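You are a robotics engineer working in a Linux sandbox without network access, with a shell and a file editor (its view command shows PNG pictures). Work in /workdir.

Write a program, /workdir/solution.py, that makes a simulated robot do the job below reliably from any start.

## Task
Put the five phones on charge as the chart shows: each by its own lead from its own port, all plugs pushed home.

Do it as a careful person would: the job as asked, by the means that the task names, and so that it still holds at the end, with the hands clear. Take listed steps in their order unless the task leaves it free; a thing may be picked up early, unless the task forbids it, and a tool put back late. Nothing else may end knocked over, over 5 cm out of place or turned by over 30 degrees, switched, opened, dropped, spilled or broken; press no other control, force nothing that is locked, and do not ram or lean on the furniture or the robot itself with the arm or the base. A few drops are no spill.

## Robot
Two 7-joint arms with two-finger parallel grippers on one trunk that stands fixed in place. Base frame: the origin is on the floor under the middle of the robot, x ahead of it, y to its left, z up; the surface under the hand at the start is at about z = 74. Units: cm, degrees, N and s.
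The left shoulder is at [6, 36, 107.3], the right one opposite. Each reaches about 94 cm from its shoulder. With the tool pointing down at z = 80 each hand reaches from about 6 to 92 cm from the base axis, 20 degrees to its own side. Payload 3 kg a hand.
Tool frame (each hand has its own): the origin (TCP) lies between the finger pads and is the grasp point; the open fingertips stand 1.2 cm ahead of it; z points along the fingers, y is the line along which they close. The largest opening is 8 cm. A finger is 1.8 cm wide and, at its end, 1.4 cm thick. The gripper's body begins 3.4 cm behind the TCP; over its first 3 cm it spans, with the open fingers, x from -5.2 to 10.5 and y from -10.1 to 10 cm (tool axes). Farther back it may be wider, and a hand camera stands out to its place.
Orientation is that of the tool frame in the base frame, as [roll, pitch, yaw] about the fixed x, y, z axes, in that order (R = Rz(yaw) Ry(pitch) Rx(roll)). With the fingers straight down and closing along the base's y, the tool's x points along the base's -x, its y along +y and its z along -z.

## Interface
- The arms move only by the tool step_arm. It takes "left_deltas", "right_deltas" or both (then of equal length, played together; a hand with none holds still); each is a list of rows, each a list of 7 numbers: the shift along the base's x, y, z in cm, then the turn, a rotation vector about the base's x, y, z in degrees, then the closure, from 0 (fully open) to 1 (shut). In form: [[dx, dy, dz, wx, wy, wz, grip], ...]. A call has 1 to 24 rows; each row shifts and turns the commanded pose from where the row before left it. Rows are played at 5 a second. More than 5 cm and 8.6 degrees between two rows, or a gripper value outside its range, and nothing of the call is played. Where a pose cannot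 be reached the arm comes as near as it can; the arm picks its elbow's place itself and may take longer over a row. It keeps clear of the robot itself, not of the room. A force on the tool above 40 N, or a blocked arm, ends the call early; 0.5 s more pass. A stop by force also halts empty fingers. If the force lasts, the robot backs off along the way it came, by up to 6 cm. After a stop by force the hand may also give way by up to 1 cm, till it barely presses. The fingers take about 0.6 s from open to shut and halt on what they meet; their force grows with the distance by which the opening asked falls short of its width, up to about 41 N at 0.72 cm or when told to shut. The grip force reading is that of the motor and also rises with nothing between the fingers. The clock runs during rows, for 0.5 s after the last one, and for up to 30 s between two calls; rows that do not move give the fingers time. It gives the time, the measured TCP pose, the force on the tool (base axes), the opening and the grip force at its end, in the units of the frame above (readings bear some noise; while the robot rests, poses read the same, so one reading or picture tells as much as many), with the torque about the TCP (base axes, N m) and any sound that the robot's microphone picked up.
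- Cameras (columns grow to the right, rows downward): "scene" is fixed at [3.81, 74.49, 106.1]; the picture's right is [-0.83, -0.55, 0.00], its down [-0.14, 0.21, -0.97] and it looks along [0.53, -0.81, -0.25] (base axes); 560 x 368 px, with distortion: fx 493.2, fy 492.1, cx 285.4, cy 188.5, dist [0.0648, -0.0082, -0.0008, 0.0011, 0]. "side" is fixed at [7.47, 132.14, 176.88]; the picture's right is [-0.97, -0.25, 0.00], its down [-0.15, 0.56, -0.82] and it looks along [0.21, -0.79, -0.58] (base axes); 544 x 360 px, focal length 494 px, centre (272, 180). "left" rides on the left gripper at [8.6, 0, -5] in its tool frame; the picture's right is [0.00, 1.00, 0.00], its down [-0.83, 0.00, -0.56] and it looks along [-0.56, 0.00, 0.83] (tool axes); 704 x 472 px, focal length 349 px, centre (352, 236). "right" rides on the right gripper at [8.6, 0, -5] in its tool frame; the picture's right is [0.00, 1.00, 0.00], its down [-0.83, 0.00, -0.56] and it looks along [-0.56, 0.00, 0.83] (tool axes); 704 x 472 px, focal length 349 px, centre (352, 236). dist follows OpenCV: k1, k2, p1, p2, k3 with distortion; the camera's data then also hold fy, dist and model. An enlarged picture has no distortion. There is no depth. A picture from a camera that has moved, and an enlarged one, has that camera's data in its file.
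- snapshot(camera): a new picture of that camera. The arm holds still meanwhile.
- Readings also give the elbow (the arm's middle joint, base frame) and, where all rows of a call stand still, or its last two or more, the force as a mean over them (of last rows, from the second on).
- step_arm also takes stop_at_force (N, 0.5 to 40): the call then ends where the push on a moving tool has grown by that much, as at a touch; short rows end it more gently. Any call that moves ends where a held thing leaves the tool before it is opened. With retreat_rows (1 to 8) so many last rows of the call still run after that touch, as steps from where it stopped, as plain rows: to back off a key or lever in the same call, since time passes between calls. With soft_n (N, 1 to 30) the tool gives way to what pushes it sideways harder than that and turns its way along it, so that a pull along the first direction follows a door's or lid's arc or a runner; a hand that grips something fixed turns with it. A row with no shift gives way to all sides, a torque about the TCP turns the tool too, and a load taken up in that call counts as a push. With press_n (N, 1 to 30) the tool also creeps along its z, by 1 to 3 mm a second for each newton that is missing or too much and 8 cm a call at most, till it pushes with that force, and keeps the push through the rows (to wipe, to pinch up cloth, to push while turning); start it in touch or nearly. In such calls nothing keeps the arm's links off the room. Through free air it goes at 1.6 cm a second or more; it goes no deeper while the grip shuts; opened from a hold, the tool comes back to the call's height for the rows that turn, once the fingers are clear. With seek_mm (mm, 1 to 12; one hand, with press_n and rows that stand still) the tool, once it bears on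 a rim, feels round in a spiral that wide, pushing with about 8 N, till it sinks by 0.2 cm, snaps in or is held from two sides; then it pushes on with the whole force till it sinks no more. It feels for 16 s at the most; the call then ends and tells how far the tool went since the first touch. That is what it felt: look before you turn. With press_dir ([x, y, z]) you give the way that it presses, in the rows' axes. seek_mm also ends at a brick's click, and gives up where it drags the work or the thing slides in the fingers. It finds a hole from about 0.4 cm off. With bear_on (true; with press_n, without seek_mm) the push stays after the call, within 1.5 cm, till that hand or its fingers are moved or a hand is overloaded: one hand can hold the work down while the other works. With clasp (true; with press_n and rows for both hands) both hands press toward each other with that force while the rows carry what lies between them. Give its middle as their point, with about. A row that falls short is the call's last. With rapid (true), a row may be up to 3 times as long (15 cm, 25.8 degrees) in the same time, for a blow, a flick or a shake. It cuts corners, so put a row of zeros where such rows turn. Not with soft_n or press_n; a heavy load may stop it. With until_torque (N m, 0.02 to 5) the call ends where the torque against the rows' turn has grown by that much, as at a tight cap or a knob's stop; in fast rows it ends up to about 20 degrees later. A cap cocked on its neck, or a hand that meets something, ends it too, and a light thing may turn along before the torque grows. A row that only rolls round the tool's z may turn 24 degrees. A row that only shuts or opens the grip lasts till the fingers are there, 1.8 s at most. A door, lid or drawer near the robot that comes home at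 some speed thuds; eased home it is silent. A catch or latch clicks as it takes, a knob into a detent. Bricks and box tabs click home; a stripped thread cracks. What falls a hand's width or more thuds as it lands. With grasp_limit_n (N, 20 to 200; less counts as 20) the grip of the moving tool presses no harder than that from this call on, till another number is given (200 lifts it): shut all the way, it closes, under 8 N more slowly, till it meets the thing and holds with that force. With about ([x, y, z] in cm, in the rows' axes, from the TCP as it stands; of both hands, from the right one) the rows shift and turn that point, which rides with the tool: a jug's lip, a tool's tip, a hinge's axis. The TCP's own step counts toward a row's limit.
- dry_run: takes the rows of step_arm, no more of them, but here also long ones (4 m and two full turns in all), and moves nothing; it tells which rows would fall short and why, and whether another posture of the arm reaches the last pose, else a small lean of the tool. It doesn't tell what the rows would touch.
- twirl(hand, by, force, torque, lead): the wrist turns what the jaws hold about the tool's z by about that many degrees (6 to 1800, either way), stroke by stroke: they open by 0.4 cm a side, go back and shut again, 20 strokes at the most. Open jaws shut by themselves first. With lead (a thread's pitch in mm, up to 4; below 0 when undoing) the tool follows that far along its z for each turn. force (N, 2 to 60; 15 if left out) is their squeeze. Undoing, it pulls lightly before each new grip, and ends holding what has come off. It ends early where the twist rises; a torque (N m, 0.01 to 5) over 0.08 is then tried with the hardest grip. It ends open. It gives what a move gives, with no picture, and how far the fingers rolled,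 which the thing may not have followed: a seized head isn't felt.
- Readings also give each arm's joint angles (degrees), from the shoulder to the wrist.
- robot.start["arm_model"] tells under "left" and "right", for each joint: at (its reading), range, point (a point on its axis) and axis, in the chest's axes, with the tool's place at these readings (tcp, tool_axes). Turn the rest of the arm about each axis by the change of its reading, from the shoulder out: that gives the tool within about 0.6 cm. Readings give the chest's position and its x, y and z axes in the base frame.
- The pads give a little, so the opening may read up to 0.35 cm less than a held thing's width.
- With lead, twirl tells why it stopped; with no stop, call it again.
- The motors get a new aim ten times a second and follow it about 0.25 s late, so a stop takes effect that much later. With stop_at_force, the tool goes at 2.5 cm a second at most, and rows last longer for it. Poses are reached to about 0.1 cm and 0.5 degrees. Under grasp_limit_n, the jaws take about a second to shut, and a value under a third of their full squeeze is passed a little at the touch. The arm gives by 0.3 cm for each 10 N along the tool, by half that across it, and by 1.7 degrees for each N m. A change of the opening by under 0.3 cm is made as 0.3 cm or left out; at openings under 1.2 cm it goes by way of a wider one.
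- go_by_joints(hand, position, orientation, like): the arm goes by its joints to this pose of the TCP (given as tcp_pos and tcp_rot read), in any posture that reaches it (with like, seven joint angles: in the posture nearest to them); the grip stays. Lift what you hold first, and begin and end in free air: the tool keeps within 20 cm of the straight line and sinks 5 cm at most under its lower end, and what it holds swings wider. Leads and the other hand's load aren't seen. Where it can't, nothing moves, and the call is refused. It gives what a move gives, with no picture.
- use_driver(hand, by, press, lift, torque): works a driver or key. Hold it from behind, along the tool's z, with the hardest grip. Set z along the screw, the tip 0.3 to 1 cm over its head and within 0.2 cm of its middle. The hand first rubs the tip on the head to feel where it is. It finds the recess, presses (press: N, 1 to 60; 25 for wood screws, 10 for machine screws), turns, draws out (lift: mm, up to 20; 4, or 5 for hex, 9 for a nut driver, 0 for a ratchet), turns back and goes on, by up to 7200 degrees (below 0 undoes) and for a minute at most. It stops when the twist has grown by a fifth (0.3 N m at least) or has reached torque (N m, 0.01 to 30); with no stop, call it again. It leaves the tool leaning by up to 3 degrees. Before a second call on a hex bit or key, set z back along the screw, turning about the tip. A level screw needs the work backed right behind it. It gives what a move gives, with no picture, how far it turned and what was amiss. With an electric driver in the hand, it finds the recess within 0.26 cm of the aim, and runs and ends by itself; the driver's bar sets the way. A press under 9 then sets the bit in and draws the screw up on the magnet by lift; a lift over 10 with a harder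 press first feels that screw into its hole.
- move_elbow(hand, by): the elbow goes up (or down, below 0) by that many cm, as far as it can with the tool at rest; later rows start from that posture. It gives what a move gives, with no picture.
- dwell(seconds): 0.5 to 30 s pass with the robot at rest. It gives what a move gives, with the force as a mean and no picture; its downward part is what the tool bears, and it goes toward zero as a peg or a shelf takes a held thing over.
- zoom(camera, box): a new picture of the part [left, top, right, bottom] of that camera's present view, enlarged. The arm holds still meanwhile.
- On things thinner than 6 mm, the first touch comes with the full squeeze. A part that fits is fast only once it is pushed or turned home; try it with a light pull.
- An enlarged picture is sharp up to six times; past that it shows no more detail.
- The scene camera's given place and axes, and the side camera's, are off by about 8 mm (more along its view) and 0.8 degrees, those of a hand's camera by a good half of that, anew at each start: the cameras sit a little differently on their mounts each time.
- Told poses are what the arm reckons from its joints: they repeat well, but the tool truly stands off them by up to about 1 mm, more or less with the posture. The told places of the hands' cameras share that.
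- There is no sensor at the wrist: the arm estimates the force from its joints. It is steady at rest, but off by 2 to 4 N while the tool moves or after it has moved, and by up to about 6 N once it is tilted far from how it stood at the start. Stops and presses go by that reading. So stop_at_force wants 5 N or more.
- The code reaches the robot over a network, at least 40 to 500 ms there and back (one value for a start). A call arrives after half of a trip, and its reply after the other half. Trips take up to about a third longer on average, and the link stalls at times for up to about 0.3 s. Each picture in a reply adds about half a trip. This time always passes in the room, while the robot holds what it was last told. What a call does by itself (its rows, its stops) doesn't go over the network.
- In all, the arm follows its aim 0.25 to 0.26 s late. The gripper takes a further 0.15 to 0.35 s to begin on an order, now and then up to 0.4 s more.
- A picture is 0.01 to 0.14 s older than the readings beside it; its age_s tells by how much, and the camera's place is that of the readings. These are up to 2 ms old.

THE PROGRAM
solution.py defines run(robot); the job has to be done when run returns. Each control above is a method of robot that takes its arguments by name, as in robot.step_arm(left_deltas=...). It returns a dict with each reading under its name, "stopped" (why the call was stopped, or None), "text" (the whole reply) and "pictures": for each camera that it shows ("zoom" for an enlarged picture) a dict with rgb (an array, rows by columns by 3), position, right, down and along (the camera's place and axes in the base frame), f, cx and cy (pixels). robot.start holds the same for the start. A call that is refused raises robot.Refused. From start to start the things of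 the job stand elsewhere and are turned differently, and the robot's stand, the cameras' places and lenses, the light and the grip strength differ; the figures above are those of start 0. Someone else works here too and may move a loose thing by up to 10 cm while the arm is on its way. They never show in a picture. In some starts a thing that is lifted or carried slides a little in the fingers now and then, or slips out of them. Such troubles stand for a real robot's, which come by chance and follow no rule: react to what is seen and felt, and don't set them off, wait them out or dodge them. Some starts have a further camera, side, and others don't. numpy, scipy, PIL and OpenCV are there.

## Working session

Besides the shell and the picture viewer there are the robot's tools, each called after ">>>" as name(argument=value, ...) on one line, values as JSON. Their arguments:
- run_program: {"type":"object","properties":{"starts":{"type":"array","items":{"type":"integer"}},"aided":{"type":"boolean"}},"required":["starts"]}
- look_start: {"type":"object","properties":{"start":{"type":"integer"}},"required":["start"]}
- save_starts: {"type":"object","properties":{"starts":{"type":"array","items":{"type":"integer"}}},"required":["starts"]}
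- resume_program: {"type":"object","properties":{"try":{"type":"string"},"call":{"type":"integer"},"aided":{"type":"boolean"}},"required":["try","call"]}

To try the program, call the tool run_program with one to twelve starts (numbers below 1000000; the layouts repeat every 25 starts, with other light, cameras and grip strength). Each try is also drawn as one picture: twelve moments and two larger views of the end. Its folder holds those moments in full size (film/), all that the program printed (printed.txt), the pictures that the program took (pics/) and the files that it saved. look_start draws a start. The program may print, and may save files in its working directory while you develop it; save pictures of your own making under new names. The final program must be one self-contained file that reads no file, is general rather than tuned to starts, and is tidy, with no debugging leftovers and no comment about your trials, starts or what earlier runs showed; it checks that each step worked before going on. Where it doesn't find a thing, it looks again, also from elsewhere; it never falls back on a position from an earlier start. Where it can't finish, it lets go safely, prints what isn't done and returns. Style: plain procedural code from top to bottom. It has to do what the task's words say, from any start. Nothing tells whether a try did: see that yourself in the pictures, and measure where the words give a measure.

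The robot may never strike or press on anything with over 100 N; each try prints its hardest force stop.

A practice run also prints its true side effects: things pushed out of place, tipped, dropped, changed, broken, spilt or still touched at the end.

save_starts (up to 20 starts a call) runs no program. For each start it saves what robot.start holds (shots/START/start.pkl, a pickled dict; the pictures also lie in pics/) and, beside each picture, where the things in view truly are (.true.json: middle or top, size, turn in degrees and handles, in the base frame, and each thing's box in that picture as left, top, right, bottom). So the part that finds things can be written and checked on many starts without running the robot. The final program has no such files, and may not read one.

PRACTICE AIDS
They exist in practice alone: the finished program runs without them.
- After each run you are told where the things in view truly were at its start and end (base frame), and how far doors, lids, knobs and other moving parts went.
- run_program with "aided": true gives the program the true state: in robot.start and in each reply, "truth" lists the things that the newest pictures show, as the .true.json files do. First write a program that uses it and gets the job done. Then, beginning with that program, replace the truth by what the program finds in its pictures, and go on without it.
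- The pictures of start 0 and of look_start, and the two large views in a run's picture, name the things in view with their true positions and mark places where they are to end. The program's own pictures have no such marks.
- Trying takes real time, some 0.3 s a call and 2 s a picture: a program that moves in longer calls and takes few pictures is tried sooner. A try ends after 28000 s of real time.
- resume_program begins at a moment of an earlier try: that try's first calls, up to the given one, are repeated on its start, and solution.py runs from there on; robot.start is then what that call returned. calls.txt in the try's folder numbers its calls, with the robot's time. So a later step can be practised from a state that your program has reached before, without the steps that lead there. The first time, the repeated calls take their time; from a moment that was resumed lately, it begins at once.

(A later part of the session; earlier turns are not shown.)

>>> run_program(starts=[1515,3120,3200,3912,4014,4116,4221,4322,4423,4515,4600,4710], aided=true)

```text
start 1515: the program ran to its end; ended at 730 s after 459 calls; force stops 2, the hardest at 40 N; side effects: none; picture: runs/027_start1515/film.png
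truly, at the start (base frame, cm): blue charging lead middle [50.5, -19.7, 74.2]; blue flat plug middle [51.9, -46.0, 74.4], turned -177.0 degrees; blue oval plug middle [49.1, 6.4, 74.4], turned 3.0 degrees; pink charging lead middle [40.8, -3.3, 74.2]; pink flat plug middle [39.4, 23.0, 74.4], turned 3.0 degrees; pink oval plug middle [43.6, -29.2, 74.4], turned -167.0 degrees; white charging lead middle [41.9, -16.3, 74.3]; white flat plug middle [40.7, -42.5, 74.4], turned -175.0 degrees; white oval plug middle [43.9, 9.8, 74.4], turned -4.0 degrees; orange charging lead middle [47.5, -5.1, 74.2]; orange flat plug middle [46.4, 21.1, 74.4], turned 3.0 degrees; orange oval plug middle [48.8, -31.3, 74.4], turned -177.0 degrees; green charging lead middle [32.4, -25.4, 74.2]; green flat plug middle [29.0, 0.6, 74.4], turned 8.0 degrees; green oval plug middle [36.0, -51.4, 74.4], turned -172.0 degrees; teal cased phone middle [58.8, 9.9, 77.2], turned -90.0 degrees
truly, at the end (base frame, cm): blue charging lead middle [39.2, -1.5, 75.5]; blue flat plug middle [50.3, -0.3, 77.2], turned -90.0 degrees; blue oval plug middle [50.2, 9.9, 77.2], turned -90.0 degrees; pink charging lead middle [40.2, -9.6, 75.4]; pink flat plug middle [50.3, -3.9, 77.2], turned -90.0 degrees; pink oval plug middle [50.2, -24.8, 77.2], turned -90.0 degrees; white charging lead middle [41.2, 0.0, 75.7]; white flat plug middle [50.3, -7.5, 77.2], turned -90.0 degrees; white oval plug middle [50.2, 18.3, 77.2], turned 90.0 degrees; orange charging lead middle [41.0, -22.7, 75.2]; orange flat plug middle [50.3, -11.1, 77.2], turned -92.0 degrees; orange oval plug middle [50.2, -41.7, 77.2], turned -90.0 degrees; green charging lead middle [37.6, -22.4, 75.4]; green flat plug middle [50.3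, -14.7, 77.2], turned -90.0 degrees; green oval plug middle [50.2, -33.2, 77.2], turned -90.0 degrees; teal cased phone middle [58.8, 9.9, 77.2], turned -90.0 degrees
seated 10 turns 18 t 730.1 real 2705

start 3120: the program ran to its end; ended at 500 s after 309 calls; force stops 0; side effects: none; picture: runs/027_start3120/film.png
truly, at the start (base frame, cm): blue charging lead middle [50.8, 1.7, 74.3]; blue flat plug middle [46.8, -24.2, 74.5], turned 171.0 degrees; blue oval plug middle [54.6, 27.6, 74.4], turned -9.0 degrees; pink charging lead middle [59.4, -8.2, 74.2]; pink flat plug middle [57.4, 18.0, 74.4], turned 4.0 degrees; pink oval plug middle [61.5, -34.3, 74.4], turned -176.0 degrees; white charging lead middle [51.4, 2.1, 74.3]; white flat plug middle [54.3, -23.7, 74.4], turned 179.0 degrees; white oval plug middle [47.3, 27.4, 74.4], turned -3.0 degrees; orange charging lead middle [47.4, -15.6, 74.2]; orange flat plug middle [44.6, 10.6, 74.4], turned 6.0 degrees; orange oval plug middle [50.2, -41.6, 74.4], turned -174.0 degrees; green charging lead middle [37.3, -13.4, 74.2]; green flat plug middle [35.4, 12.9, 74.4], turned 4.0 degrees; green oval plug middle [39.3, -39.5, 74.4], turned -176.0 degrees; teal cased phone middle [68.8, 19.9, 77.2], turned -90.0 degrees
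truly, at the end (base frame, cm): blue charging lead middle [50.9, 8.5, 75.5]; blue flat plug middle [60.3, 9.7, 77.2], turned -90.0 degrees; blue oval plug middle [60.2, 19.9, 77.2], turned -90.0 degrees; pink charging lead middle [53.5, -6.1, 75.0]; pink flat plug middle [60.3, 6.1, 77.2], turned -90.0 degrees; pink oval plug middle [60.2, -14.9, 77.2], turned -90.0 degrees; white charging lead middle [51.7, 10.0, 75.6]; white flat plug middle [60.2, 2.5, 77.2], turned -90.0 degrees; white oval plug middle [60.2, 28.3, 77.2], turned -90.0 degrees; orange charging lead middle [49.2, -14.8, 75.2]; orange flat plug middle [60.3, -1.1, 77.2], turned -90.0 degrees; orange oval plug middle [60.2, -31.7, 77.2], turned -90.0 degrees; green charging lead middle [47.6, -12.4, 75.4]; green flat plug middle [60.3, -4.7, 77.2], turned -90.0 degrees; green oval plug middle [60.2, -23.3, 77.2], turned -90.0 degrees; teal cased phone middle [68.8, 19.9, 77.2], turned -90.0 degrees
seated 10 turns 12 t 499.5 real 1484

start 3200: the program ran to its end; ended at 619 s after 369 calls; force stops 0; side effects: none; picture: runs/027_start3200/film.png
truly, at the start (base frame, cm): blue charging lead middle [52.0, 7.5, 74.2]; blue flat plug middle [50.7, -18.7, 74.4], turned 177.0 degrees; blue oval plug middle [53.3, 33.7, 74.4], turned -3.0 degrees; pink charging lead middle [55.3, -6.3, 74.2]; pink flat plug middle [54.8, 19.9, 74.4], turned 1.0 degrees; pink oval plug middle [55.8, -32.5, 74.4], turned -179.0 degrees; white charging lead middle [33.7, -3.3, 74.2]; white flat plug middle [36.2, -29.5, 74.4], turned -175.0 degrees; white oval plug middle [31.3, 22.8, 74.4], turned 5.0 degrees; orange charging lead middle [40.9, -19.9, 74.2]; orange flat plug middle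 [39.2, 6.3, 74.4], turned 4.0 degrees; orange oval plug middle [42.9, -46.0, 74.4], turned -176.0 degrees; green charging lead middle [31.9, -17.9, 74.2]; green flat plug middle [29.9, 8.3, 74.4], turned 10.0 degrees; red cased phone middle [63.8, 23.3, 77.2], turned -90.0 degrees; teal cased phone middle [63.8, 14.9, 77.2], turned -90.0 degrees
truly, at the end (base frame, cm): blue charging lead middle [49.5, 6.4, 75.4]; blue flat plug middle [55.3, 4.7, 77.2], turned -90.0 degrees; blue oval plug middle [55.2, 14.9, 77.2], turned -90.0 degrees; pink charging lead middle [55.3, -6.3, 74.2]; pink flat plug middle [54.8, 19.9, 74.4], turned 1.0 degrees; pink oval plug middle [55.8, -32.5, 74.4], turned -179.0 degrees; white charging lead middle [43.2, 9.3, 75.1]; white flat plug middle [55.3, -2.5, 77.2], turned -90.0 degrees; white oval plug middle [55.2, 23.3, 77.1], turned -90.0 degrees; orange charging lead middle [44.7, -19.8, 75.0]; orange flat plug middle [55.3, -6.1, 77.2], turned -90.0 degrees; orange oval plug middle [55.2, -36.7, 77.2], turned -90.0 degrees; green charging lead middle [44.9, -13.7, 75.5]; green flat plug middle [55.3, -9.7, 77.2], turned -90.0 degrees; green oval plug middle [55.2, -28.3, 77.2], turned -90.0 degrees; purple cased phone middle [63.8, -28.3, 77.2], turned -90.0 degrees
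capped
seated 8 turns 32 t 617.7 real 1558

start 3912: the program ran to its end; ended at 911 s after 497 calls; force stops 0; side effects: none; picture: runs/027_start3912/film.png
truly, at the start (base frame, cm): blue charging lead middle [59.0, -5.8, 74.2]; blue flat plug middle [59.1, -32.1, 74.4], turned -180.0 degrees; blue oval plug middle [58.9, 20.4, 74.4], turned 0.0 degrees; pink charging lead middle [53.2, -6.4, 74.3]; pink flat plug middle [53.7, 19.9, 74.4], turned -2.0 degrees; pink oval plug middle [53.2, -32.6, 74.5], turned 179.0 degrees; white charging lead middle [39.9, -1.2, 74.5]; white flat plug middle [38.4, -26.4, 74.8], turned 151.0 degrees; white oval plug middle [37.4, 24.8, 74.5], turned 4.0 degrees; orange charging lead middle [55.2, -15.4, 74.3]; orange flat plug middle [60.5, 10.3, 74.5], turned -16.0 degrees; orange oval plug middle [50.5, -41.2, 74.4], turned 169.0 degrees; green charging lead middle [39.2, -9.7, 74.3]; green flat plug middle [36.4, 16.3, 74.6], turned 13.0 degrees; green oval plug middle [40.9, -35.6, 74.4], turned -173.0 degrees; teal cased phone middle [68.8, 14.9, 77.2], turned -90.0 degrees
truly, at the end (base frame, cm): blue charging lead middle [48.5, 5.7, 75.3]; blue flat plug middle [60.3, 4.7, 77.2], turned -90.0 degrees; blue oval plug middle [60.2, 14.9, 77.2], turned -90.0 degrees; pink charging lead middle [47.5, -10.0, 75.2]; pink flat plug middle [60.3, 1.1, 77.2], turned -90.0 degrees; pink oval plug middle [60.2, -19.9, 77.2], turned -90.0 degrees; white charging lead middle [48.4, 8.2, 75.5]; white flat plug middle [60.3, -2.5, 77.2], turned -90.0 degrees; white oval plug middle [60.2, 23.3, 77.2], turned -90.0 degrees; orange charging lead middle [51.4, -17.0, 75.7]; orange flat plug middle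 [60.3, -6.1, 77.2], turned -90.0 degrees; orange oval plug middle [60.2, -36.7, 77.2], turned -90.0 degrees; green charging lead middle [49.5, -13.8, 75.7]; green flat plug middle [60.3, -9.7, 77.2], turned -90.0 degrees; green oval plug middle [60.2, -28.3, 77.2], turned -90.0 degrees; teal cased phone middle [68.8, 14.9, 77.2], turned -90.0 degrees
seated 10 turns 19 t 910.1 real 2530

start 4014: the program ran to its end; ended at 587 s after 343 calls; force stops 1, the hardest at 40 N; side effects: none; picture: runs/027_start4014/film.png
truly, at the start (base frame, cm): blue charging lead middle [52.7, -3.3, 74.2]; blue flat plug middle [48.9, -29.2, 74.4], turned 172.0 degrees; blue oval plug middle [56.2, 22.6, 74.4], turned -8.0 degrees; pink charging lead middle [49.3, 9.2, 74.3]; pink flat plug middle [45.1, 34.8, 74.4], turned 12.0 degrees; pink oval plug middle [57.1, -15.6, 74.4], turned -158.0 degrees; white charging lead middle [41.3, 11.4, 74.3]; white flat plug middle [42.5, -14.8, 74.5], turned 179.0 degrees; white oval plug middle [40.4, 37.6, 74.4], turned 2.0 degrees; orange charging lead middle [42.1, -2.2, 74.2]; orange flat plug middle [43.4, 24.0, 74.4], turned -3.0 degrees; orange oval plug middle [41.0, -28.2, 74.4], turned 178.0 degrees; green charging lead middle [37.1, -3.9, 74.2]; green flat plug middle [36.7, 22.4, 74.4], turned 1.0 degrees; green oval plug middle [37.6, -30.1, 74.4], turned -179.0 degrees; grey cased phone middle [68.8, -26.7, 77.2], turned -90.0 degrees
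truly, at the end (base frame, cm): blue charging lead middle [48.6, 15.0, 75.2]; blue flat plug middle [60.2, 14.6, 77.2], turned -85.0 degrees; blue oval plug middle [60.2, 24.9, 77.2], turned -90.0 degrees; pink charging lead middle [49.8, -1.4, 75.1]; pink flat plug middle [60.3, 11.1, 77.2], turned -90.0 degrees; pink oval plug middle [60.2, -9.8, 77.2], turned -90.0 degrees; white charging lead middle [49.5, 16.4, 75.6]; white flat plug middle [60.3, 7.5, 77.2], turned -90.0 degrees; white oval plug middle [60.2, 33.3, 77.2], turned -90.0 degrees; orange charging lead middle [50.7, -7.3, 75.7]; orange flat plug middle [60.3, 3.9, 77.2], turned -90.0 degrees; orange oval plug middle [60.2, -26.7, 77.2], turned -90.0 degrees; green charging lead middle [49.7, -5.7, 75.3]; green flat plug middle [60.3, 0.3, 77.2], turned -90.0 degrees; green oval plug middle [60.2, -18.2, 77.2], turned -90.0 degrees; purple cased phone middle [68.8, -18.3, 77.2], turned -90.0 degrees
seated 10 turns 14 t 586.4 real 1722

start 4116: the program ran to its end; ended at 590 s after 365 calls; force stops 1, the hardest at 40 N; side effects: none; picture: runs/027_start4116/film.png
truly, at the start (base frame, cm): blue charging lead middle [51.3, 7.5, 74.2]; blue flat plug middle [50.2, -18.7, 74.4], turned 178.0 degrees; blue oval plug middle [52.4, 33.7, 74.4], turned -2.0 degrees; pink charging lead middle [59.5, -3.9, 74.2]; pink flat plug middle [58.2, 22.2, 74.4], turned -1.0 degrees; pink oval plug middle [61.4, -29.9, 74.4], turned -177.0 degrees; white charging lead middle [38.4, -2.7, 74.2]; white flat plug middle [35.3, -28.8, 74.4], turned 173.0 degrees; white oval plug middle [41.6, 23.3, 74.4], turned -7.0 degrees; orange charging lead middle [56.4, -13.5, 74.3]; orange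 flat plug middle [62.0, 12.2, 74.4], turned -14.0 degrees; orange oval plug middle [51.8, -39.3, 74.4], turned 170.0 degrees; green charging lead middle [42.9, -4.3, 74.2]; green flat plug middle [45.5, 21.8, 74.4], turned -6.0 degrees; green oval plug middle [40.4, -30.4, 74.4], turned 174.0 degrees; teal cased phone middle [68.8, 14.9, 77.2], turned -90.0 degrees
truly, at the end (base frame, cm): blue charging lead middle [47.7, 7.9, 75.3]; blue flat plug middle [60.3, 4.7, 77.2], turned -90.0 degrees; blue oval plug middle [60.2, 14.9, 77.2], turned -90.0 degrees; pink charging lead middle [48.0, -10.2, 75.0]; pink flat plug middle [60.3, 1.1, 77.2], turned -90.0 degrees; pink oval plug middle [60.2, -19.9, 77.2], turned -90.0 degrees; white charging lead middle [48.0, 9.7, 75.5]; white flat plug middle [60.3, -2.5, 77.2], turned -90.0 degrees; white oval plug middle [60.2, 23.3, 77.2], turned -90.0 degrees; orange charging lead middle [48.9, -20.6, 75.2]; orange flat plug middle [60.3, -6.1, 77.1], turned -90.0 degrees; orange oval plug middle [60.2, -36.7, 77.2], turned -90.0 degrees; green charging lead middle [51.4, -12.0, 76.0]; green flat plug middle [60.3, -9.7, 77.2], turned -90.0 degrees; green oval plug middle [60.2, -28.3, 77.2], turned -90.0 degrees; teal cased phone middle [68.8, 14.9, 77.2], turned -90.0 degrees
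seated 10 turns 15 t 589.6 real 1941

start 4221: the program ran to its end; ended at 609 s after 333 calls; force stops 0; side effects: none; picture: runs/027_start4221/film.png
truly, at the start (base frame, cm): blue charging lead middle [61.9, 7.4, 74.3]; blue flat plug middle [57.6, -18.5, 74.5], turned 168.0 degrees; blue oval plug middle [65.4, 33.4, 74.4], turned -7.0 degrees; pink charging lead middle [69.5, -12.0, 74.2]; pink flat plug middle [68.5, 14.3, 74.4], turned 2.0 degrees; pink oval plug middle [70.5, -38.1, 74.4], turned -178.0 degrees; white charging lead middle [46.3, -3.5, 74.2]; white flat plug middle [45.2, -29.7, 74.4], turned 178.0 degrees; white oval plug middle [47.5, 22.7, 74.4], turned -3.0 degrees; orange charging lead middle [58.6, -7.0, 74.2]; orange flat plug middle [57.3, 19.2, 74.4], turned 4.0 degrees; orange oval plug middle [60.4, -33.2, 74.4], turned -177.0 degrees; green charging lead middle [52.2, -20.3, 74.3]; green flat plug middle [45.6, 5.1, 74.5], turned 16.0 degrees; green oval plug middle [58.2, -45.8, 74.4], turned -167.0 degrees; teal cased phone middle [78.8, 14.9, 77.2], turned -90.0 degrees
truly, at the end (base frame, cm): blue charging lead middle [58.7, 6.5, 75.3]; blue flat plug middle [70.3, 4.7, 77.2], turned -90.0 degrees; blue oval plug middle [70.2, 14.9, 77.2], turned -90.0 degrees; pink charging lead middle [58.7, -12.9, 75.1]; pink flat plug middle [70.3, 1.1, 77.2], turned -90.0 degrees; pink oval plug middle [70.2, -19.8, 77.2], turned -90.0 degrees; white charging lead middle [58.0, 9.8, 75.4]; white flat plug middle [70.3, -2.5, 77.2], turned -90.0 degrees; white oval plug middle [70.2, 23.4, 77.2], turned -90.0 degrees; orange charging lead middle [61.8, -16.7, 75.3]; orange flat plug middle [70.3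, -6.1, 77.2], turned -90.0 degrees; orange oval plug middle [70.2, -36.6, 77.2], turned -91.0 degrees; green charging lead middle [60.8, -13.4, 75.5]; green flat plug middle [70.3, -9.7, 77.2], turned -90.0 degrees; green oval plug middle [70.2, -28.3, 77.2], turned -90.0 degrees; purple cased phone middle [78.8, -28.3, 77.2], turned -90.0 degrees
seated 10 turns 14 t 608.1 real 1787

start 4322: the program ran to its end; ended at 647 s after 414 calls; force stops 2, the hardest at 40 N; side effects: none; picture: runs/027_start4322/film.png
truly, at the start (base frame, cm): blue charging lead middle [46.8, 2.1, 74.2]; blue flat plug middle [43.9, -24.0, 74.4], turned 174.0 degrees; blue oval plug middle [49.7, 28.2, 74.4], turned -6.0 degrees; pink charging lead middle [52.2, -4.9, 74.2]; pink flat plug middle [53.0, 21.4, 74.4], turned -2.0 degrees; pink oval plug middle [51.5, -31.1, 74.4], turned 178.0 degrees; white charging lead middle [48.0, -9.9, 74.2]; white flat plug middle [46.3, -36.1, 74.4], turned 176.0 degrees; white oval plug middle [49.8, 16.2, 74.4], turned -4.0 degrees; orange charging lead middle [37.8, 1.6, 74.2]; orange flat plug middle [37.5, 27.9, 74.4], turned 1.0 degrees; orange oval plug middle [38.3, -24.6, 74.4], turned -179.0 degrees; green charging lead middle [35.2, -18.1, 74.2]; green flat plug middle [33.2, 8.2, 74.4], turned 5.0 degrees; green oval plug middle [37.5, -44.1, 74.4], turned -175.0 degrees; teal cased phone middle [63.8, 14.9, 77.2], turned -90.0 degrees
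truly, at the end (base frame, cm): blue charging lead middle [44.1, 5.2, 75.7]; blue flat plug middle [55.3, 4.7, 77.2], turned -90.0 degrees; blue oval plug middle [55.2, 14.9, 77.2], turned 90.0 degrees; pink charging lead middle [43.9, -10.0, 75.1]; pink flat plug middle [55.3, 1.1, 77.2], turned -90.0 degrees; pink oval plug middle [55.2, -19.9, 77.2], turned -90.0 degrees; white charging lead middle [44.6, 6.4, 75.4]; white flat plug middle [55.3, -2.5, 77.2], turned -90.0 degrees; white oval plug middle [55.2, 23.3, 77.2], turned 90.0 degrees; orange charging lead middle [45.6, -17.4, 76.1]; orange flat plug middle [55.3, -6.1, 77.2], turned -90.0 degrees; orange oval plug middle [55.2, -36.7, 77.2], turned -90.0 degrees; green charging lead middle [44.1, -16.0, 75.5]; green flat plug middle [55.3, -9.7, 77.2], turned -90.0 degrees; green oval plug middle [55.2, -28.3, 77.2], turned -90.0 degrees; purple cased phone middle [63.8, -28.3, 77.2], turned -90.0 degrees
seated 10 turns 15 t 646.7 real 2079

start 4423: the program ran to its end; ended at 743 s after 370 calls; force stops 0; side effects: none; picture: runs/027_start4423/film.png
truly, at the start (base frame, cm): blue charging lead middle [47.1, 4.9, 74.2]; blue flat plug middle [47.3, -21.1, 74.4], turned 170.0 degrees; blue oval plug middle [46.5, 31.0, 74.4], turned 1.0 degrees; pink charging lead middle [49.1, 15.0, 74.3]; pink flat plug middle [51.4, 40.9, 74.4], turned -7.0 degrees; pink oval plug middle [44.2, -10.3, 74.4], turned 167.0 degrees; white charging lead middle [30.2, 17.5, 74.2]; white flat plug middle [33.4, -8.6, 74.4], turned -174.0 degrees; white oval plug middle [27.5, 43.6, 74.4], turned 5.0 degrees; orange charging lead middle [34.9, 14.4, 74.2]; orange flat plug middle [32.5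, 40.5, 74.4], turned 5.0 degrees; orange oval plug middle [37.4, -11.7, 74.4], turned -175.0 degrees; green charging lead middle [31.3, -4.1, 74.2]; green flat plug middle [27.4, 21.9, 74.4], turned 9.0 degrees; green oval plug middle [35.5, -29.9, 74.4], turned -171.0 degrees; yellow cased phone middle [58.8, -4.9, 77.2], turned -90.0 degrees
truly, at the end (base frame, cm): blue charging lead middle [43.6, 18.9, 75.3]; blue flat plug middle [50.3, 19.7, 77.2], turned -90.0 degrees; blue oval plug middle [50.2, 29.9, 77.2], turned -90.0 degrees; pink charging lead middle [38.3, 8.8, 75.1]; pink flat plug middle [50.3, 16.1, 77.2], turned -90.0 degrees; pink oval plug middle [50.2, -4.8, 77.2], turned -90.0 degrees; white charging lead middle [38.7, 22.6, 75.5]; white flat plug middle [50.3, 12.5, 77.2], turned -90.0 degrees; white oval plug middle [50.2, 38.3, 77.2], turned -90.0 degrees; orange charging lead middle [40.5, -2.5, 75.8]; orange flat plug middle [50.3, 8.9, 77.2], turned -90.0 degrees; orange oval plug middle [50.2, -21.6, 77.2], turned -90.0 degrees; green charging lead middle [39.5, -0.7, 75.4]; green flat plug middle [50.3, 5.3, 77.2], turned -90.0 degrees; green oval plug middle [50.2, -13.3, 77.2], turned -90.0 degrees; teal cased phone middle [58.8, 29.9, 77.2], turned -90.0 degrees
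seated 10 turns 16 t 741.6 real 1961

start 4515: the program ran to its end; ended at 1159 s after 719 calls; force stops 6, the hardest at 40 N; side effects: none; picture: runs/027_start4515/film.png
truly, at the start (base frame, cm): blue charging lead middle [50.5, -19.7, 74.2]; blue flat plug middle [51.9, -46.0, 74.4], turned -177.0 degrees; blue oval plug middle [49.1, 6.4, 74.4], turned 3.0 degrees; pink charging lead middle [40.8, -3.3, 74.2]; pink flat plug middle [39.4, 23.0, 74.4], turned 3.0 degrees; pink oval plug middle [43.6, -29.2, 74.4], turned -167.0 degrees; white charging lead middle [41.9, -16.3, 74.3]; white flat plug middle [40.7, -42.5, 74.4], turned -175.0 degrees; white oval plug middle [43.9, 9.8, 74.4], turned -4.0 degrees; orange charging lead middle [47.5, -5.1, 74.2]; orange flat plug middle [46.4, 21.1, 74.4], turned 3.0 degrees; orange oval plug middle [48.8, -31.3, 74.4], turned -177.0 degrees; green charging lead middle [32.4, -25.4, 74.2]; green flat plug middle [29.0, 0.6, 74.4], turned 8.0 degrees; green oval plug middle [36.0, -51.4, 74.4], turned -172.0 degrees; purple cased phone middle [58.8, -33.3, 77.2], turned -90.0 degrees
truly, at the end (base frame, cm): blue charging lead middle [38.3, 7.3, 74.9]; blue flat plug middle [38.8, -12.2, 74.9], turned -153.0 degrees; blue oval plug middle [50.2, 9.9, 77.2], turned -90.0 degrees; pink charging lead middle [37.8, -12.6, 75.0]; pink flat plug middle [50.3, -3.9, 77.2], turned -90.0 degrees; pink oval plug middle [50.2, -24.9, 77.2], turned -90.0 degrees; white charging lead middle [40.1, 0.9, 75.5]; white flat plug middle [50.3, -7.5, 77.2], turned -90.0 degrees; white oval plug middle [50.2, 18.3, 77.2], turned -90.0 degrees; orange charging lead middle [40.0, -24.0, 75.2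]; orange flat plug middle [50.3, -11.1, 77.2], turned -90.0 degrees; orange oval plug middle [50.2, -41.7, 77.2], turned -90.0 degrees; green charging lead middle [37.7, -22.4, 75.4]; green flat plug middle [50.3, -14.7, 77.2], turned -90.0 degrees; green oval plug middle [50.2, -33.3, 77.2], turned -90.0 degrees; purple cased phone middle [58.8, -33.3, 77.2], turned -90.0 degrees
Not done: the flat plug of the blue lead is not in its socket.
seated 9 turns 32 t 1158.3 real 3472

start 4600: the program ran to its end; ended at 681 s after 441 calls; force stops 2, the hardest at 40 N; side effects: none; picture: runs/027_start4600/film.png
truly, at the start (base frame, cm): blue charging lead middle [52.0, 7.6, 74.2]; blue flat plug middle [50.7, -18.7, 74.4], turned 177.0 degrees; blue oval plug middle [53.3, 33.7, 74.4], turned -3.0 degrees; pink charging lead middle [55.3, -6.3, 74.2]; pink flat plug middle [54.8, 20.0, 74.4], turned 1.0 degrees; pink oval plug middle [55.8, -32.5, 74.4], turned -179.0 degrees; white charging lead middle [33.7, -3.3, 74.2]; white flat plug middle [36.2, -29.5, 74.4], turned -175.0 degrees; white oval plug middle [31.3, 22.8, 74.4], turned 5.0 degrees; orange charging lead middle [41.0, -19.9, 74.2]; orange flat plug middle [39.2, 6.4, 74.4], turned 4.0 degrees; orange oval plug middle [42.9, -46.0, 74.4], turned -176.0 degrees; green charging lead middle [31.9, -17.9, 74.2]; green flat plug middle [29.9, 8.3, 74.4], turned 10.0 degrees; green oval plug middle [32.2, -44.1, 74.4], turned 180.0 degrees; teal cased phone middle [63.8, 14.9, 77.2], turned -90.0 degrees
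truly, at the end (base frame, cm): blue charging lead middle [49.1, 6.9, 75.4]; blue flat plug middle [55.3, 4.7, 77.2], turned -90.0 degrees; blue oval plug middle [55.2, 14.9, 77.2], turned -90.0 degrees; pink charging lead middle [55.3, -6.3, 74.2]; pink flat plug middle [54.8, 20.0, 74.4], turned 1.0 degrees; pink oval plug middle [55.9, -32.5, 74.4], turned -180.0 degrees; white charging lead middle [43.7, 8.0, 75.2]; white flat plug middle [55.3, -2.5, 77.2], turned -90.0 degrees; white oval plug middle [55.2, 23.3, 77.2], turned -90.0 degrees; orange charging lead middle [45.6, -18.0, 75.1]; orange flat plug middle [55.3, -6.1, 77.2], turned -90.0 degrees; orange oval plug middle [55.2, -36.7, 77.2], turned -90.0 degrees; green charging lead middle [38.8, -13.2, 74.8]; green flat plug middle [55.2, -9.5, 77.2], turned -96.0 degrees; green oval plug middle [39.8, -33.2, 74.4], turned -151.0 degrees; purple cased phone middle [63.8, -28.3, 77.2], turned -90.0 degrees
capped
seated 7 turns 32 t 680.5 real 1728

start 4710: the program ran to its end; ended at 697 s after 431 calls; force stops 0; side effects: none; picture: runs/027_start4710/film.png
truly, at the start (base frame, cm): blue charging lead middle [50.6, 4.7, 74.2]; blue flat plug middle [54.9, -21.0, 74.4], turned -175.0 degrees; blue oval plug middle [46.4, 30.5, 74.4], turned 9.0 degrees; pink charging lead middle [59.8, 3.5, 74.2]; pink flat plug middle [57.5, 29.7, 74.4], turned 5.0 degrees; pink oval plug middle [62.2, -22.6, 74.4], turned -175.0 degrees; white charging lead middle [52.6, 13.0, 74.2]; white flat plug middle [56.5, -12.8, 74.4], turned -177.0 degrees; white oval plug middle [49.1, 38.9, 74.4], turned 9.0 degrees; orange charging lead middle [52.9, -6.0, 74.4]; orange flat plug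 middle [56.0, 19.8, 74.4], turned -9.0 degrees; orange oval plug middle [50.1, -31.9, 74.4], turned 175.0 degrees; green charging lead middle [36.5, -10.2, 74.2]; green flat plug middle [37.2, 16.1, 74.4], turned -1.0 degrees; green oval plug middle [36.1, -36.4, 74.4], turned 179.0 degrees; teal cased phone middle [68.8, 19.9, 77.2], turned -90.0 degrees
truly, at the end (base frame, cm): blue charging lead middle [48.8, 9.7, 75.4]; blue flat plug middle [60.2, 9.6, 77.2], turned -87.0 degrees; blue oval plug middle [60.2, 19.9, 77.2], turned -90.0 degrees; pink charging lead middle [47.6, -5.9, 75.2]; pink flat plug middle [60.3, 6.1, 77.2], turned -90.0 degrees; pink oval plug middle [60.2, -14.9, 77.2], turned -90.0 degrees; white charging lead middle [48.9, 14.7, 75.6]; white flat plug middle [60.3, 2.5, 77.2], turned -90.0 degrees; white oval plug middle [60.2, 28.3, 77.2], turned -90.0 degrees; orange charging lead middle [52.3, -11.3, 75.8]; orange flat plug middle [60.3, -1.1, 77.2], turned -90.0 degrees; orange oval plug middle [60.2, -31.7, 77.2], turned -91.0 degrees; green charging lead middle [49.2, -9.8, 75.4]; green flat plug middle [60.3, -4.7, 77.2], turned -90.0 degrees; green oval plug middle [60.2, -23.2, 77.2], turned -90.0 degrees; purple cased phone middle [68.8, -23.3, 77.2], turned -90.0 degrees
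seated 10 turns 15 t 696.7 real 2046
```

```bash
cd /workdir && python3 sumry.py 'runs/027_*' && wc -l src/*.py
```

```text
027_start1515 seated 10 t 730 grip 32.7  DbF@28:hk_ DbF@43:pinch! DbO@61:p_ DgF@79:p_! gFr@97:h+ oFl@121:h+ pFl@144:h+ DbF@168:p_ bFr@186:hh+ wFr@214:h+ wOl@238:h+ bOl@261:hh-+ pOr@296:Qn!Fn pOr@330:QhAL pOr@364:hAL pOr@388:h+ oOr@412:h+ gOr@435:h+
027_start3120 seated 10 t 500 grip 30.4  DpO@28:hk_t DpO@41:hk_ gFl@54:h+ oFl@78:h+ pFl@102:h+ bFr@125:hh+ wFr@153:h+ bOl@176:Qh+ wOl@206:Qh-# pOr@238:h+ gOr@261:h+ oOr@285:h+
027_start3200 seated 8 t 618 grip 30.2  DpF@28:none DpF@32:none DpF@36:none DpF@40:none DpF@44:none DpO@48:none DpO@52:none DpO@56:none DpO@60:none DpO@64:none gFr@68:h+ oFl@92:h+ DpF@119:none DpF@123:none DpF@127:none DpF@131:none bFr@135:h+ wFr@158:h+ DpF@182:none DpF@186:none DpF@190:none bOl@194:h+ wOr@217:L wOl@235:hhAL wOl@263:h+ gOl@287:L gOr@305:h+ oOr@329:h+ DpO@353:none DpO@357:none DpO@361:none DpO@365:none
027_start3912 seated 10 t 910 grip 31.4  DoF@28:hk_ DbF@43:hk_ gFl@56:h-# oFl@81:Qh-AL oFl@118:h+ pFl@142:h+ oOr@165:L DbF@182:p_ DbO@199:p_ bFr@216:h+ wFr@240:h+ bOl@264:h+ wOl@287:h+ pOr@311:h-=AL pOr@342:h-=AL pOr@373:h--=-=AL pOr@419:h+ gOr@442:h-+ oOr@473:h+
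027_start4014 seated 10 t 586 grip 26.5  gFl@28:h+ oFl@52:h+ pFl@76:h+ DpO@100:p_ bFr@117:h+ wFr@141:h+ bOl@165: DbO@174:pinch! bOl@191:h+ wOl@215:hAL wOl@239:h+ pOr@263:Qh-# gOr@295:h+ oOr@319:h+
027_start4116 seated 10 t 590 grip 33.9  DoF@28:hk_t DoF@41:hook! DpO@54:hk_ gFl@67:h+ oFl@91:h-# pFl@115:h-# bFr@139:nFnL bFr@174:h-# wFr@199:h+ bOl@223:h+ wOl@247:hAL wOl@271:h+ pOr@295:h+ gOr@318:h+ oOr@342:h+
027_start4221 seated 10 t 608 grip 42.2  DpF@28:hk_ DpO@41:hk~ DpO@54:hk_t DpO@67:p_ gFr@85:h+ oFl@109:h+ pFl@133:h-# bFr@157:h+ wFr@181:h+ bOl@205:Qh-# wOl@237:h+ pOr@261:h+ gOr@285:h+ oOr@309:h+
027_start4322 seated 10 t 647 grip 25.1  gFr@28:hhAL gFl@56:h+ oFl@80:h+ pFl@104: DpF@113:hook! pFl@126:h+ bFr@149:h+ wFr@173:h+ wOl@197:QnFQh+ bOl@244:nFQnL bOl@278:!nFh+ pOr@311:h-=AL pOr@342:h-# gOr@366:h+ oOr@390:h+
027_start4423 seated 10 t 742 grip 42.3  DpF@28:hk_ss DpF@42:p_! gFr@59:h+ DoF@83:p_ oFr@100:h-# pFl@125:h+ bFr@148:h-# wFl@172:h+ bOl@196:L<thud> bOl@214:h+ DwO@238:Rp_st DwO@257:p_ wOl@275:h+ pOr@299:h+ gOr@322:h+ oOr@346:h+
027_start4515 seated 9 t 1158 grip 28.6  DbF@28:hk_s DbF@44:p_! DbF@59:p_ DbO@76:hook! gFr@90:h+ oFl@114:hh+ pFl@141:h+ bFr@165:hAL DpO@191:p_ DpO@208:p_ DpO@225:p_ DpO@242:pinch! DpO@259:p_! DoO@276:p_ DbO@293:hk_ bFr@307:h+ bFr@331:QnFnL DwO@354:p_ bFr@373:nFQnL wFr@410:h+ bFr@435:nFQnL bFr@471:n!FnL bFr@499:QnFn wOl@532:Qhh+ bFr@567:nFnL bFr@584:nFnL oOr@612:h+ pOr@636: gOr@645:h+ pOr@669: DpO@678:pinch! pOr@695:h+
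027_start4600 seated 7 t 680 grip 30.3  DpF@28:none DpF@37:none DpF@46:none DpF@55:none DpF@64:none DpO@73:none DpO@82:none DpO@91:none DpO@100:none DpO@109:hk~ gFr@123:h+ oFl@147:h+ DpF@171:none DpF@180:none DpF@189:none DpF@198:none bFr@207:h+ wFr@230:h-#!! DpF@255:none DpF@259:none DpF@268:none bOl@277:h+ wOr@301:hh-+ DpO@336:none DpO@345:none DpO@354:none DpO@363:none DpO@372:none DpO@381:none DpO@390:none oOr@399:h+ DgO@423:p_
027_start4710 seated 10 t 697 grip 45.1  DpO@28:hk_ DpO@43:p_ gFl@61:h+ oFl@85:h-# pFl@109:h-# bFr@133:h+ wFr@156:h-# bOl@180:h+ wOl@204:h-=-=AL wOl@250:h-+ pOr@281:hAL pOr@311:hAL pOr@341:h+ gOr@371:h+ oOr@401:h+
  134 src/a_head.py
  118 src/b_motion.py
  170 src/c_fixed.py
  131 src/d_leads.py
   71 src/d_plug_in_hand.py
  146 src/e_survey.py
  499 src/f_handle.py
  128 src/g_run.py
 1397 total
```

```bash
cd /workdir && cat src/a_head.py src/b_motion.py
```

```text
"""Puts five phones on charge as the chart shows. Units: cm, degrees, N; base frame."""
from collections import Counter
from types import SimpleNamespace

import cv2
import numpy as np
from scipy.ndimage import distance_transform_edt, median_filter
from scipy.optimize import linear_sum_assignment
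from scipy.spatial.transform import Rotation

HANDS = ("left", "right")
SIDE = {"left": 1, "right": -1}
UP = np.array([0.0, 0.0, 1.0])

# The robot's hand, in its tool frame.
CAMERA_AT = np.array([8.6, 0.0, -5.05])
CAMERA_AXES = np.array([[0.0, 1.0, 0.0], [-0.8276, 0.0, -0.5613], [-0.5613, 0.0, 0.8276]])
SIGHT_LINE = np.array([-0.8, 0.0, 1.0, 0.0, 0.0, 0.0])
AXES = ("right", "down", "along")
TIP = 1.2
FULL_OPENING = 8.0
FINGER = ((0.0, 1.43), (1.8, 1.6), (2.5, 2.1), (3.5, 2.6), (4.6, 2.6))
SHOULDER, NEAREST, FARTHEST = (6.0, 36.0), 30.0, 78.0
PAD_DEPTH, PAD_EDGE_DEPTH, PAD_EDGE_DROP = 10.12, 9.6, 3.18

# The things of the job.
TABLE = 74.0
SOCKET_Z = TABLE + 3.2
PHONE_TOP = TABLE + 3.9
CHARGER_TOP = TABLE + 5.4
PORT_PITCH = 3.6
CABLE = 0.38
BODY, BEVEL, CORNER = 2.4, 0.08, 0.26
SLEEVE, SLEEVE_RADIUS = 0.9, 0.235
PLUG_SCORE = 1.7
PLUGS = {"flat": dict(width=1.6, height=0.9, nose=0.9, held=1.485, hole=(1.34, 0.58), rim=0.06),
         "oval": dict(width=1.3, height=0.8, nose=0.7, held=1.19, hole=(0.98, 0.40), rim=0.06)}

# The way of working.
GRIP_BACK = 0.2
CARRY_Z = TABLE + 6.8
HOOK_PITCH = 22.0
PINCH_OPENING, LIGHT_PINCH = 1.4, 0.18
TRIES = 12
PROBES = ((0, 0.02), (0, 0.17), (0, -0.13), (0.12, 0.02), (-0.12, 0.02), (0, 0.32), (0, -0.28))

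# Colours as (lightness, red against green, blue against yellow), in log ratios to the table top.
LEAD_TONES = {"blue": (0.04, -0.26, 0.60), "pink": (0.18, 0.28, 0.11), "white": (0.38, -0.04, 0.12),
              "orange": (-0.23, 0.55, -0.95), "green": (-0.09, -0.58, 0.23)}
PHONE_TONES = {"red": (-0.7, 0.99, -0.53), "teal": (-0.55, -0.95, 0.59), "yellow": (-0.35, 0.14, -1.31),
               "purple": (-0.55, 0.30, 0.67), "grey": (-0.13, -0.06, 0.17)}


# ---------------------------------------------------------------- geometry

def heading(yaw):
    return np.array([np.cos(np.radians(yaw)), np.sin(np.radians(yaw)), 0.0])


def bearing(vector):
    return float(np.degrees(np.arctan2(vector[1], vector[0])))


def wrap(angle):
    return (angle + 180.0) % 360.0 - 180.0


def turned(yaw=0.0, pitch=0.0, roll=0.0):
    """Rotation of a thing whose x points along yaw and rises by pitch."""
    return Rotation.from_euler("xyz", [roll, -pitch, yaw], degrees=True)


def hand_turn(yaw=0.0, pitch=0.0, roll=0.0):
    """Tool rotation with the fingers down and the camera looking along yaw, turned as in turned()."""
    return turned(yaw, pitch, roll) * Rotation.from_euler("xyz", [180, 0, 180], degrees=True)


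def pose_at(place, yaw=0.0, pitch=0.0, roll=0.0):
    """A pose, of a hand or of a plug: [x, y, z, yaw, pitch, roll]."""
    return np.array([*place, yaw, pitch, roll], float)


def raised(pose, z):
    return np.array([pose[0], pose[1], z, *pose[3:]])


def camera_over(place, pitch=-34.0):
    """Hand pose that puts its camera at place; by default the camera looks straight down."""
    return pose_at(np.asarray(place, float) - hand_turn(0.0, pitch).apply(CAMERA_AT), 0.0, pitch)


def project(pic, points):
    offset = np.asarray(points, float) - pic["position"]
    depth = np.maximum(offset @ pic["along"], 1e-3)
    return np.stack([pic["cx"] + pic["f"] * (offset @ pic["right"]) / depth,
                     pic["cy"] + pic["f"] * (offset @ pic["down"]) / depth], -1)


def sample(image, pixels):
    """Image values at the given [column, row] places; nan outside the picture."""
    flat = np.asarray(pixels, np.float32).reshape(-1, 2)
    rows = np.zeros((-(-len(flat) // 1024) * 1024, 2), np.float32)
    rows[:len(flat)] = flat
    values = cv2.remap(image.astype(np.float32), rows.reshape(-1, 1024, 2), None, cv2.INTER_LINEAR,
                       borderMode=cv2.BORDER_CONSTANT, borderValue=(np.nan,) * 4)
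    return values.reshape(len(rows), -1)[:len(flat)].reshape(np.shape(pixels)[:-1] + image.shape[2:])


def grid_points(xs, ys, z):
    x, y = np.meshgrid(xs, ys, indexing="ij")
    return np.dstack([x, y, np.full_like(x, z)])


def tones(rgb, table_rgb):
    ratio = np.log((np.asarray(rgb, np.float32) + 4) / (np.asarray(table_rgb, np.float32) + 4))
    red, green, blue = ratio[..., 0], ratio[..., 1], ratio[..., 2]
    return np.stack([(red + green + blue) / 3, red - green, blue - (red + green) / 2], -1)


def ramp(value, low, high):
    return np.clip((value - low) / (high - low), 0.0, 1.0)


def hue_share(tone, wanted, spread=22.0):
    """How much of the wanted colour a pixel holds: 0 for the table or another hue, 1 for all of it."""
    strength = np.hypot(tone[..., 1], tone[..., 2]) / np.hypot(wanted[1], wanted[2])
    off = wrap(np.degrees(np.arctan2(tone[..., 2], tone[..., 1]) - np.arctan2(wanted[2], wanted[1])))
    return np.nan_to_num(np.minimum(strength, 1.0) * ramp(np.abs(off), spread + 6, spread - 6))


def table_colour(pic, near, far):
    """Colour of the table top between two values of x, below the camera."""
    strip = grid_points(np.linspace(near, far, 30), pic["position"][1] + np.linspace(-14, 14, 60), TABLE)
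    return np.nanmedian(sample(pic["rgb"], project(pic, strip)).reshape(-1, 3), axis=0)


# ---------------------------------------------------------------- moving and looking

def tool_pose(place, turn):
    roll, drop, yaw = (turn * hand_turn().inv()).as_euler("xyz", degrees=True)
    return pose_at(place, yaw, -drop, roll)


def hand_pose(job, hand):
    return tool_pose(job.reading[hand + "_tcp_pos"],
                     Rotation.from_euler("xyz", job.reading[hand + "_tcp_rot"], degrees=True))


def from_shoulder(hand, points):
    return np.asarray(points)[..., :2] - [SHOULDER[0], SHOULDER[1] * SIDE[hand]]


def kept_in_reach(hand, poses, nearest=NEAREST, farthest=FARTHEST):
    """The poses, shifted where need be into the ring round the shoulder in which the arm works at ease."""
    poses, offset = np.array(poses), from_shoulder(hand, poses)
    distance = np.linalg.norm(offset, axis=-1, keepdims=True)
    poses[..., :2] += offset * (np.clip(distance, nearest, farthest) / distance - 1)
    return poses


def rows_through(job, hand, goals, pace):
    """Rows that take a hand through the goal poses, at most pace cm each."""
    rows, start = [], hand_pose(job, hand)
    for goal in goals:
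        ends = np.linalg.norm(from_shoulder(hand, [start, goal]), axis=1)
        for count in range(1, 1000):
            way = kept_in_reach(hand, np.linspace(start, goal, count + 1), min(*ends, NEAREST), max(*ends, FARTHEST))
            steps = np.diff(way, axis=0)
            if np.linalg.norm(steps[:, :3], axis=1).max() <= pace and np.abs(steps[0, 3:]).sum() <= 8.4:
                break
        for a, b in zip(way, way[1:]):
            turn = (hand_turn(*b[3:]) * hand_turn(*a[3:]).inv()).as_rotvec(degrees=True)
            rows.append([float(value) for value in (*(b[:3] - a[:3]), *turn, job.closure[hand])])
        start = goal
    return rows


def still_row(job, hand):
    return [0.0] * 6 + [float(job.closure[hand])]


def play(job, rows, **options):
    """Plays the hands' rows together; True unless a call was stopped."""
    count = max(map(len, rows.values()))
    rows = {hand: own + [still_row(job, hand)] * (count - len(own)) for hand, own in rows.items()}
    for first in range(0, count, 24):
        job.reading = job.robot.step_arm(**{hand + "_deltas": own[first:first + 24] for hand, own in rows.items()},
                                         **options)
        if job.reading["stopped"]:
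            return False
    return True


def stands_at(job, hand, pose):
    miss = hand_pose(job, hand) - pose
    return np.linalg.norm(miss[:3]) < 0.5 and np.abs(miss[3:]).max() < 3.0


def move(job, hand, *goals, pace=4.5, **options):
    """Moves a hand through the goal poses; True if it stands at the last one."""
    return play(job, {hand: rows_through(job, hand, goals, pace)}, **options) and stands_at(job, hand, goals[-1])


def swing(job, hand, pose):
    """Takes a hand through free air to pose, with its elbow upright and so off the walls; True if it got there."""
    toward = bearing(from_shoulder(hand, pose))
    upright = [-SIDE[hand] * toward, 0.0, 0.0, 130.0, 0.0, 50.0, SIDE[hand] * float(pose[3] - toward)]
    try:
        job.reading = job.robot.go_by_joints(hand=hand, position=pose[:3].tolist(), like=upright,
                                             orientation=hand_turn(*pose[3:]).as_euler("xyz", degrees=True).tolist())
    except job.robot.Refused:
        return move(job, hand, pose)
    return stands_at(job, hand, pose)


def shift(job, hand, way, pace, **options):
    """Shifts a hand in a straight line from where it stands; True unless the call was stopped."""
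    return move(job, hand, hand_pose(job, hand) + np.r_[way, 0, 0, 0], pace=pace, **options)


def set_opening(job, hand, opening):
    """Opens or shuts the fingers where they are; gives the opening that they come to."""
    job.closure[hand] = 1.0 - opening / FULL_OPENING
    play(job, {hand: [still_row(job, hand)]})
    return job.reading[hand + "_gripper_width"]


def picture(job, hand, held=False):
    """A picture of a hand's camera with its mount error taken out; with held, enlarged about the fingertips."""
    if held:
        f, cx, cy = (job.lens[hand][key] for key in ("f", "cx", "cy"))
        box = [int(value) for value in (cx - 0.42 * f, cy + 0.11 * f, cx + 0.42 * f, cy + 0.67 * f)]
        pic = job.robot.zoom(camera=hand, box=box)["pictures"]["zoom"]
    else:
        pic = job.robot.snapshot(camera=hand)["pictures"][hand]
    turn = Rotation.from_matrix(np.array([pic[axis] for axis in AXES]).T @ CAMERA_AXES)
    pose = tool_pose(pic["position"] - turn.apply(CAMERA_AT), turn)
    return corrected(dict(pic, table=job.table[hand], pose=pose), job.mount[hand])


def corrected(pic, error):
    right, down, along = (np.asarray(pic[axis], float) for axis in AXES)
    return dict(pic, position=pic["position"] + error[0] * right + error[1] * down + error[2] * along,
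                right=right + error[3] * down, down=down - error[3] * right, along=along)


def pad_pictures(job, hand):
    """Enlarged pictures of a hand's two open pads."""
    f, cx, cy = (job.lens[hand][key] for key in ("f", "cx", "cy"))
    boxes = [[cx + middle * f - 0.31 * f, cy + 0.18 * f, cx + middle * f + 0.31 * f, cy + 0.6 * f]
             for middle in (-0.42, 0.42)]
    return [job.robot.zoom(camera=hand, box=[int(value) for value in box])["pictures"]["zoom"] for box in boxes]
```

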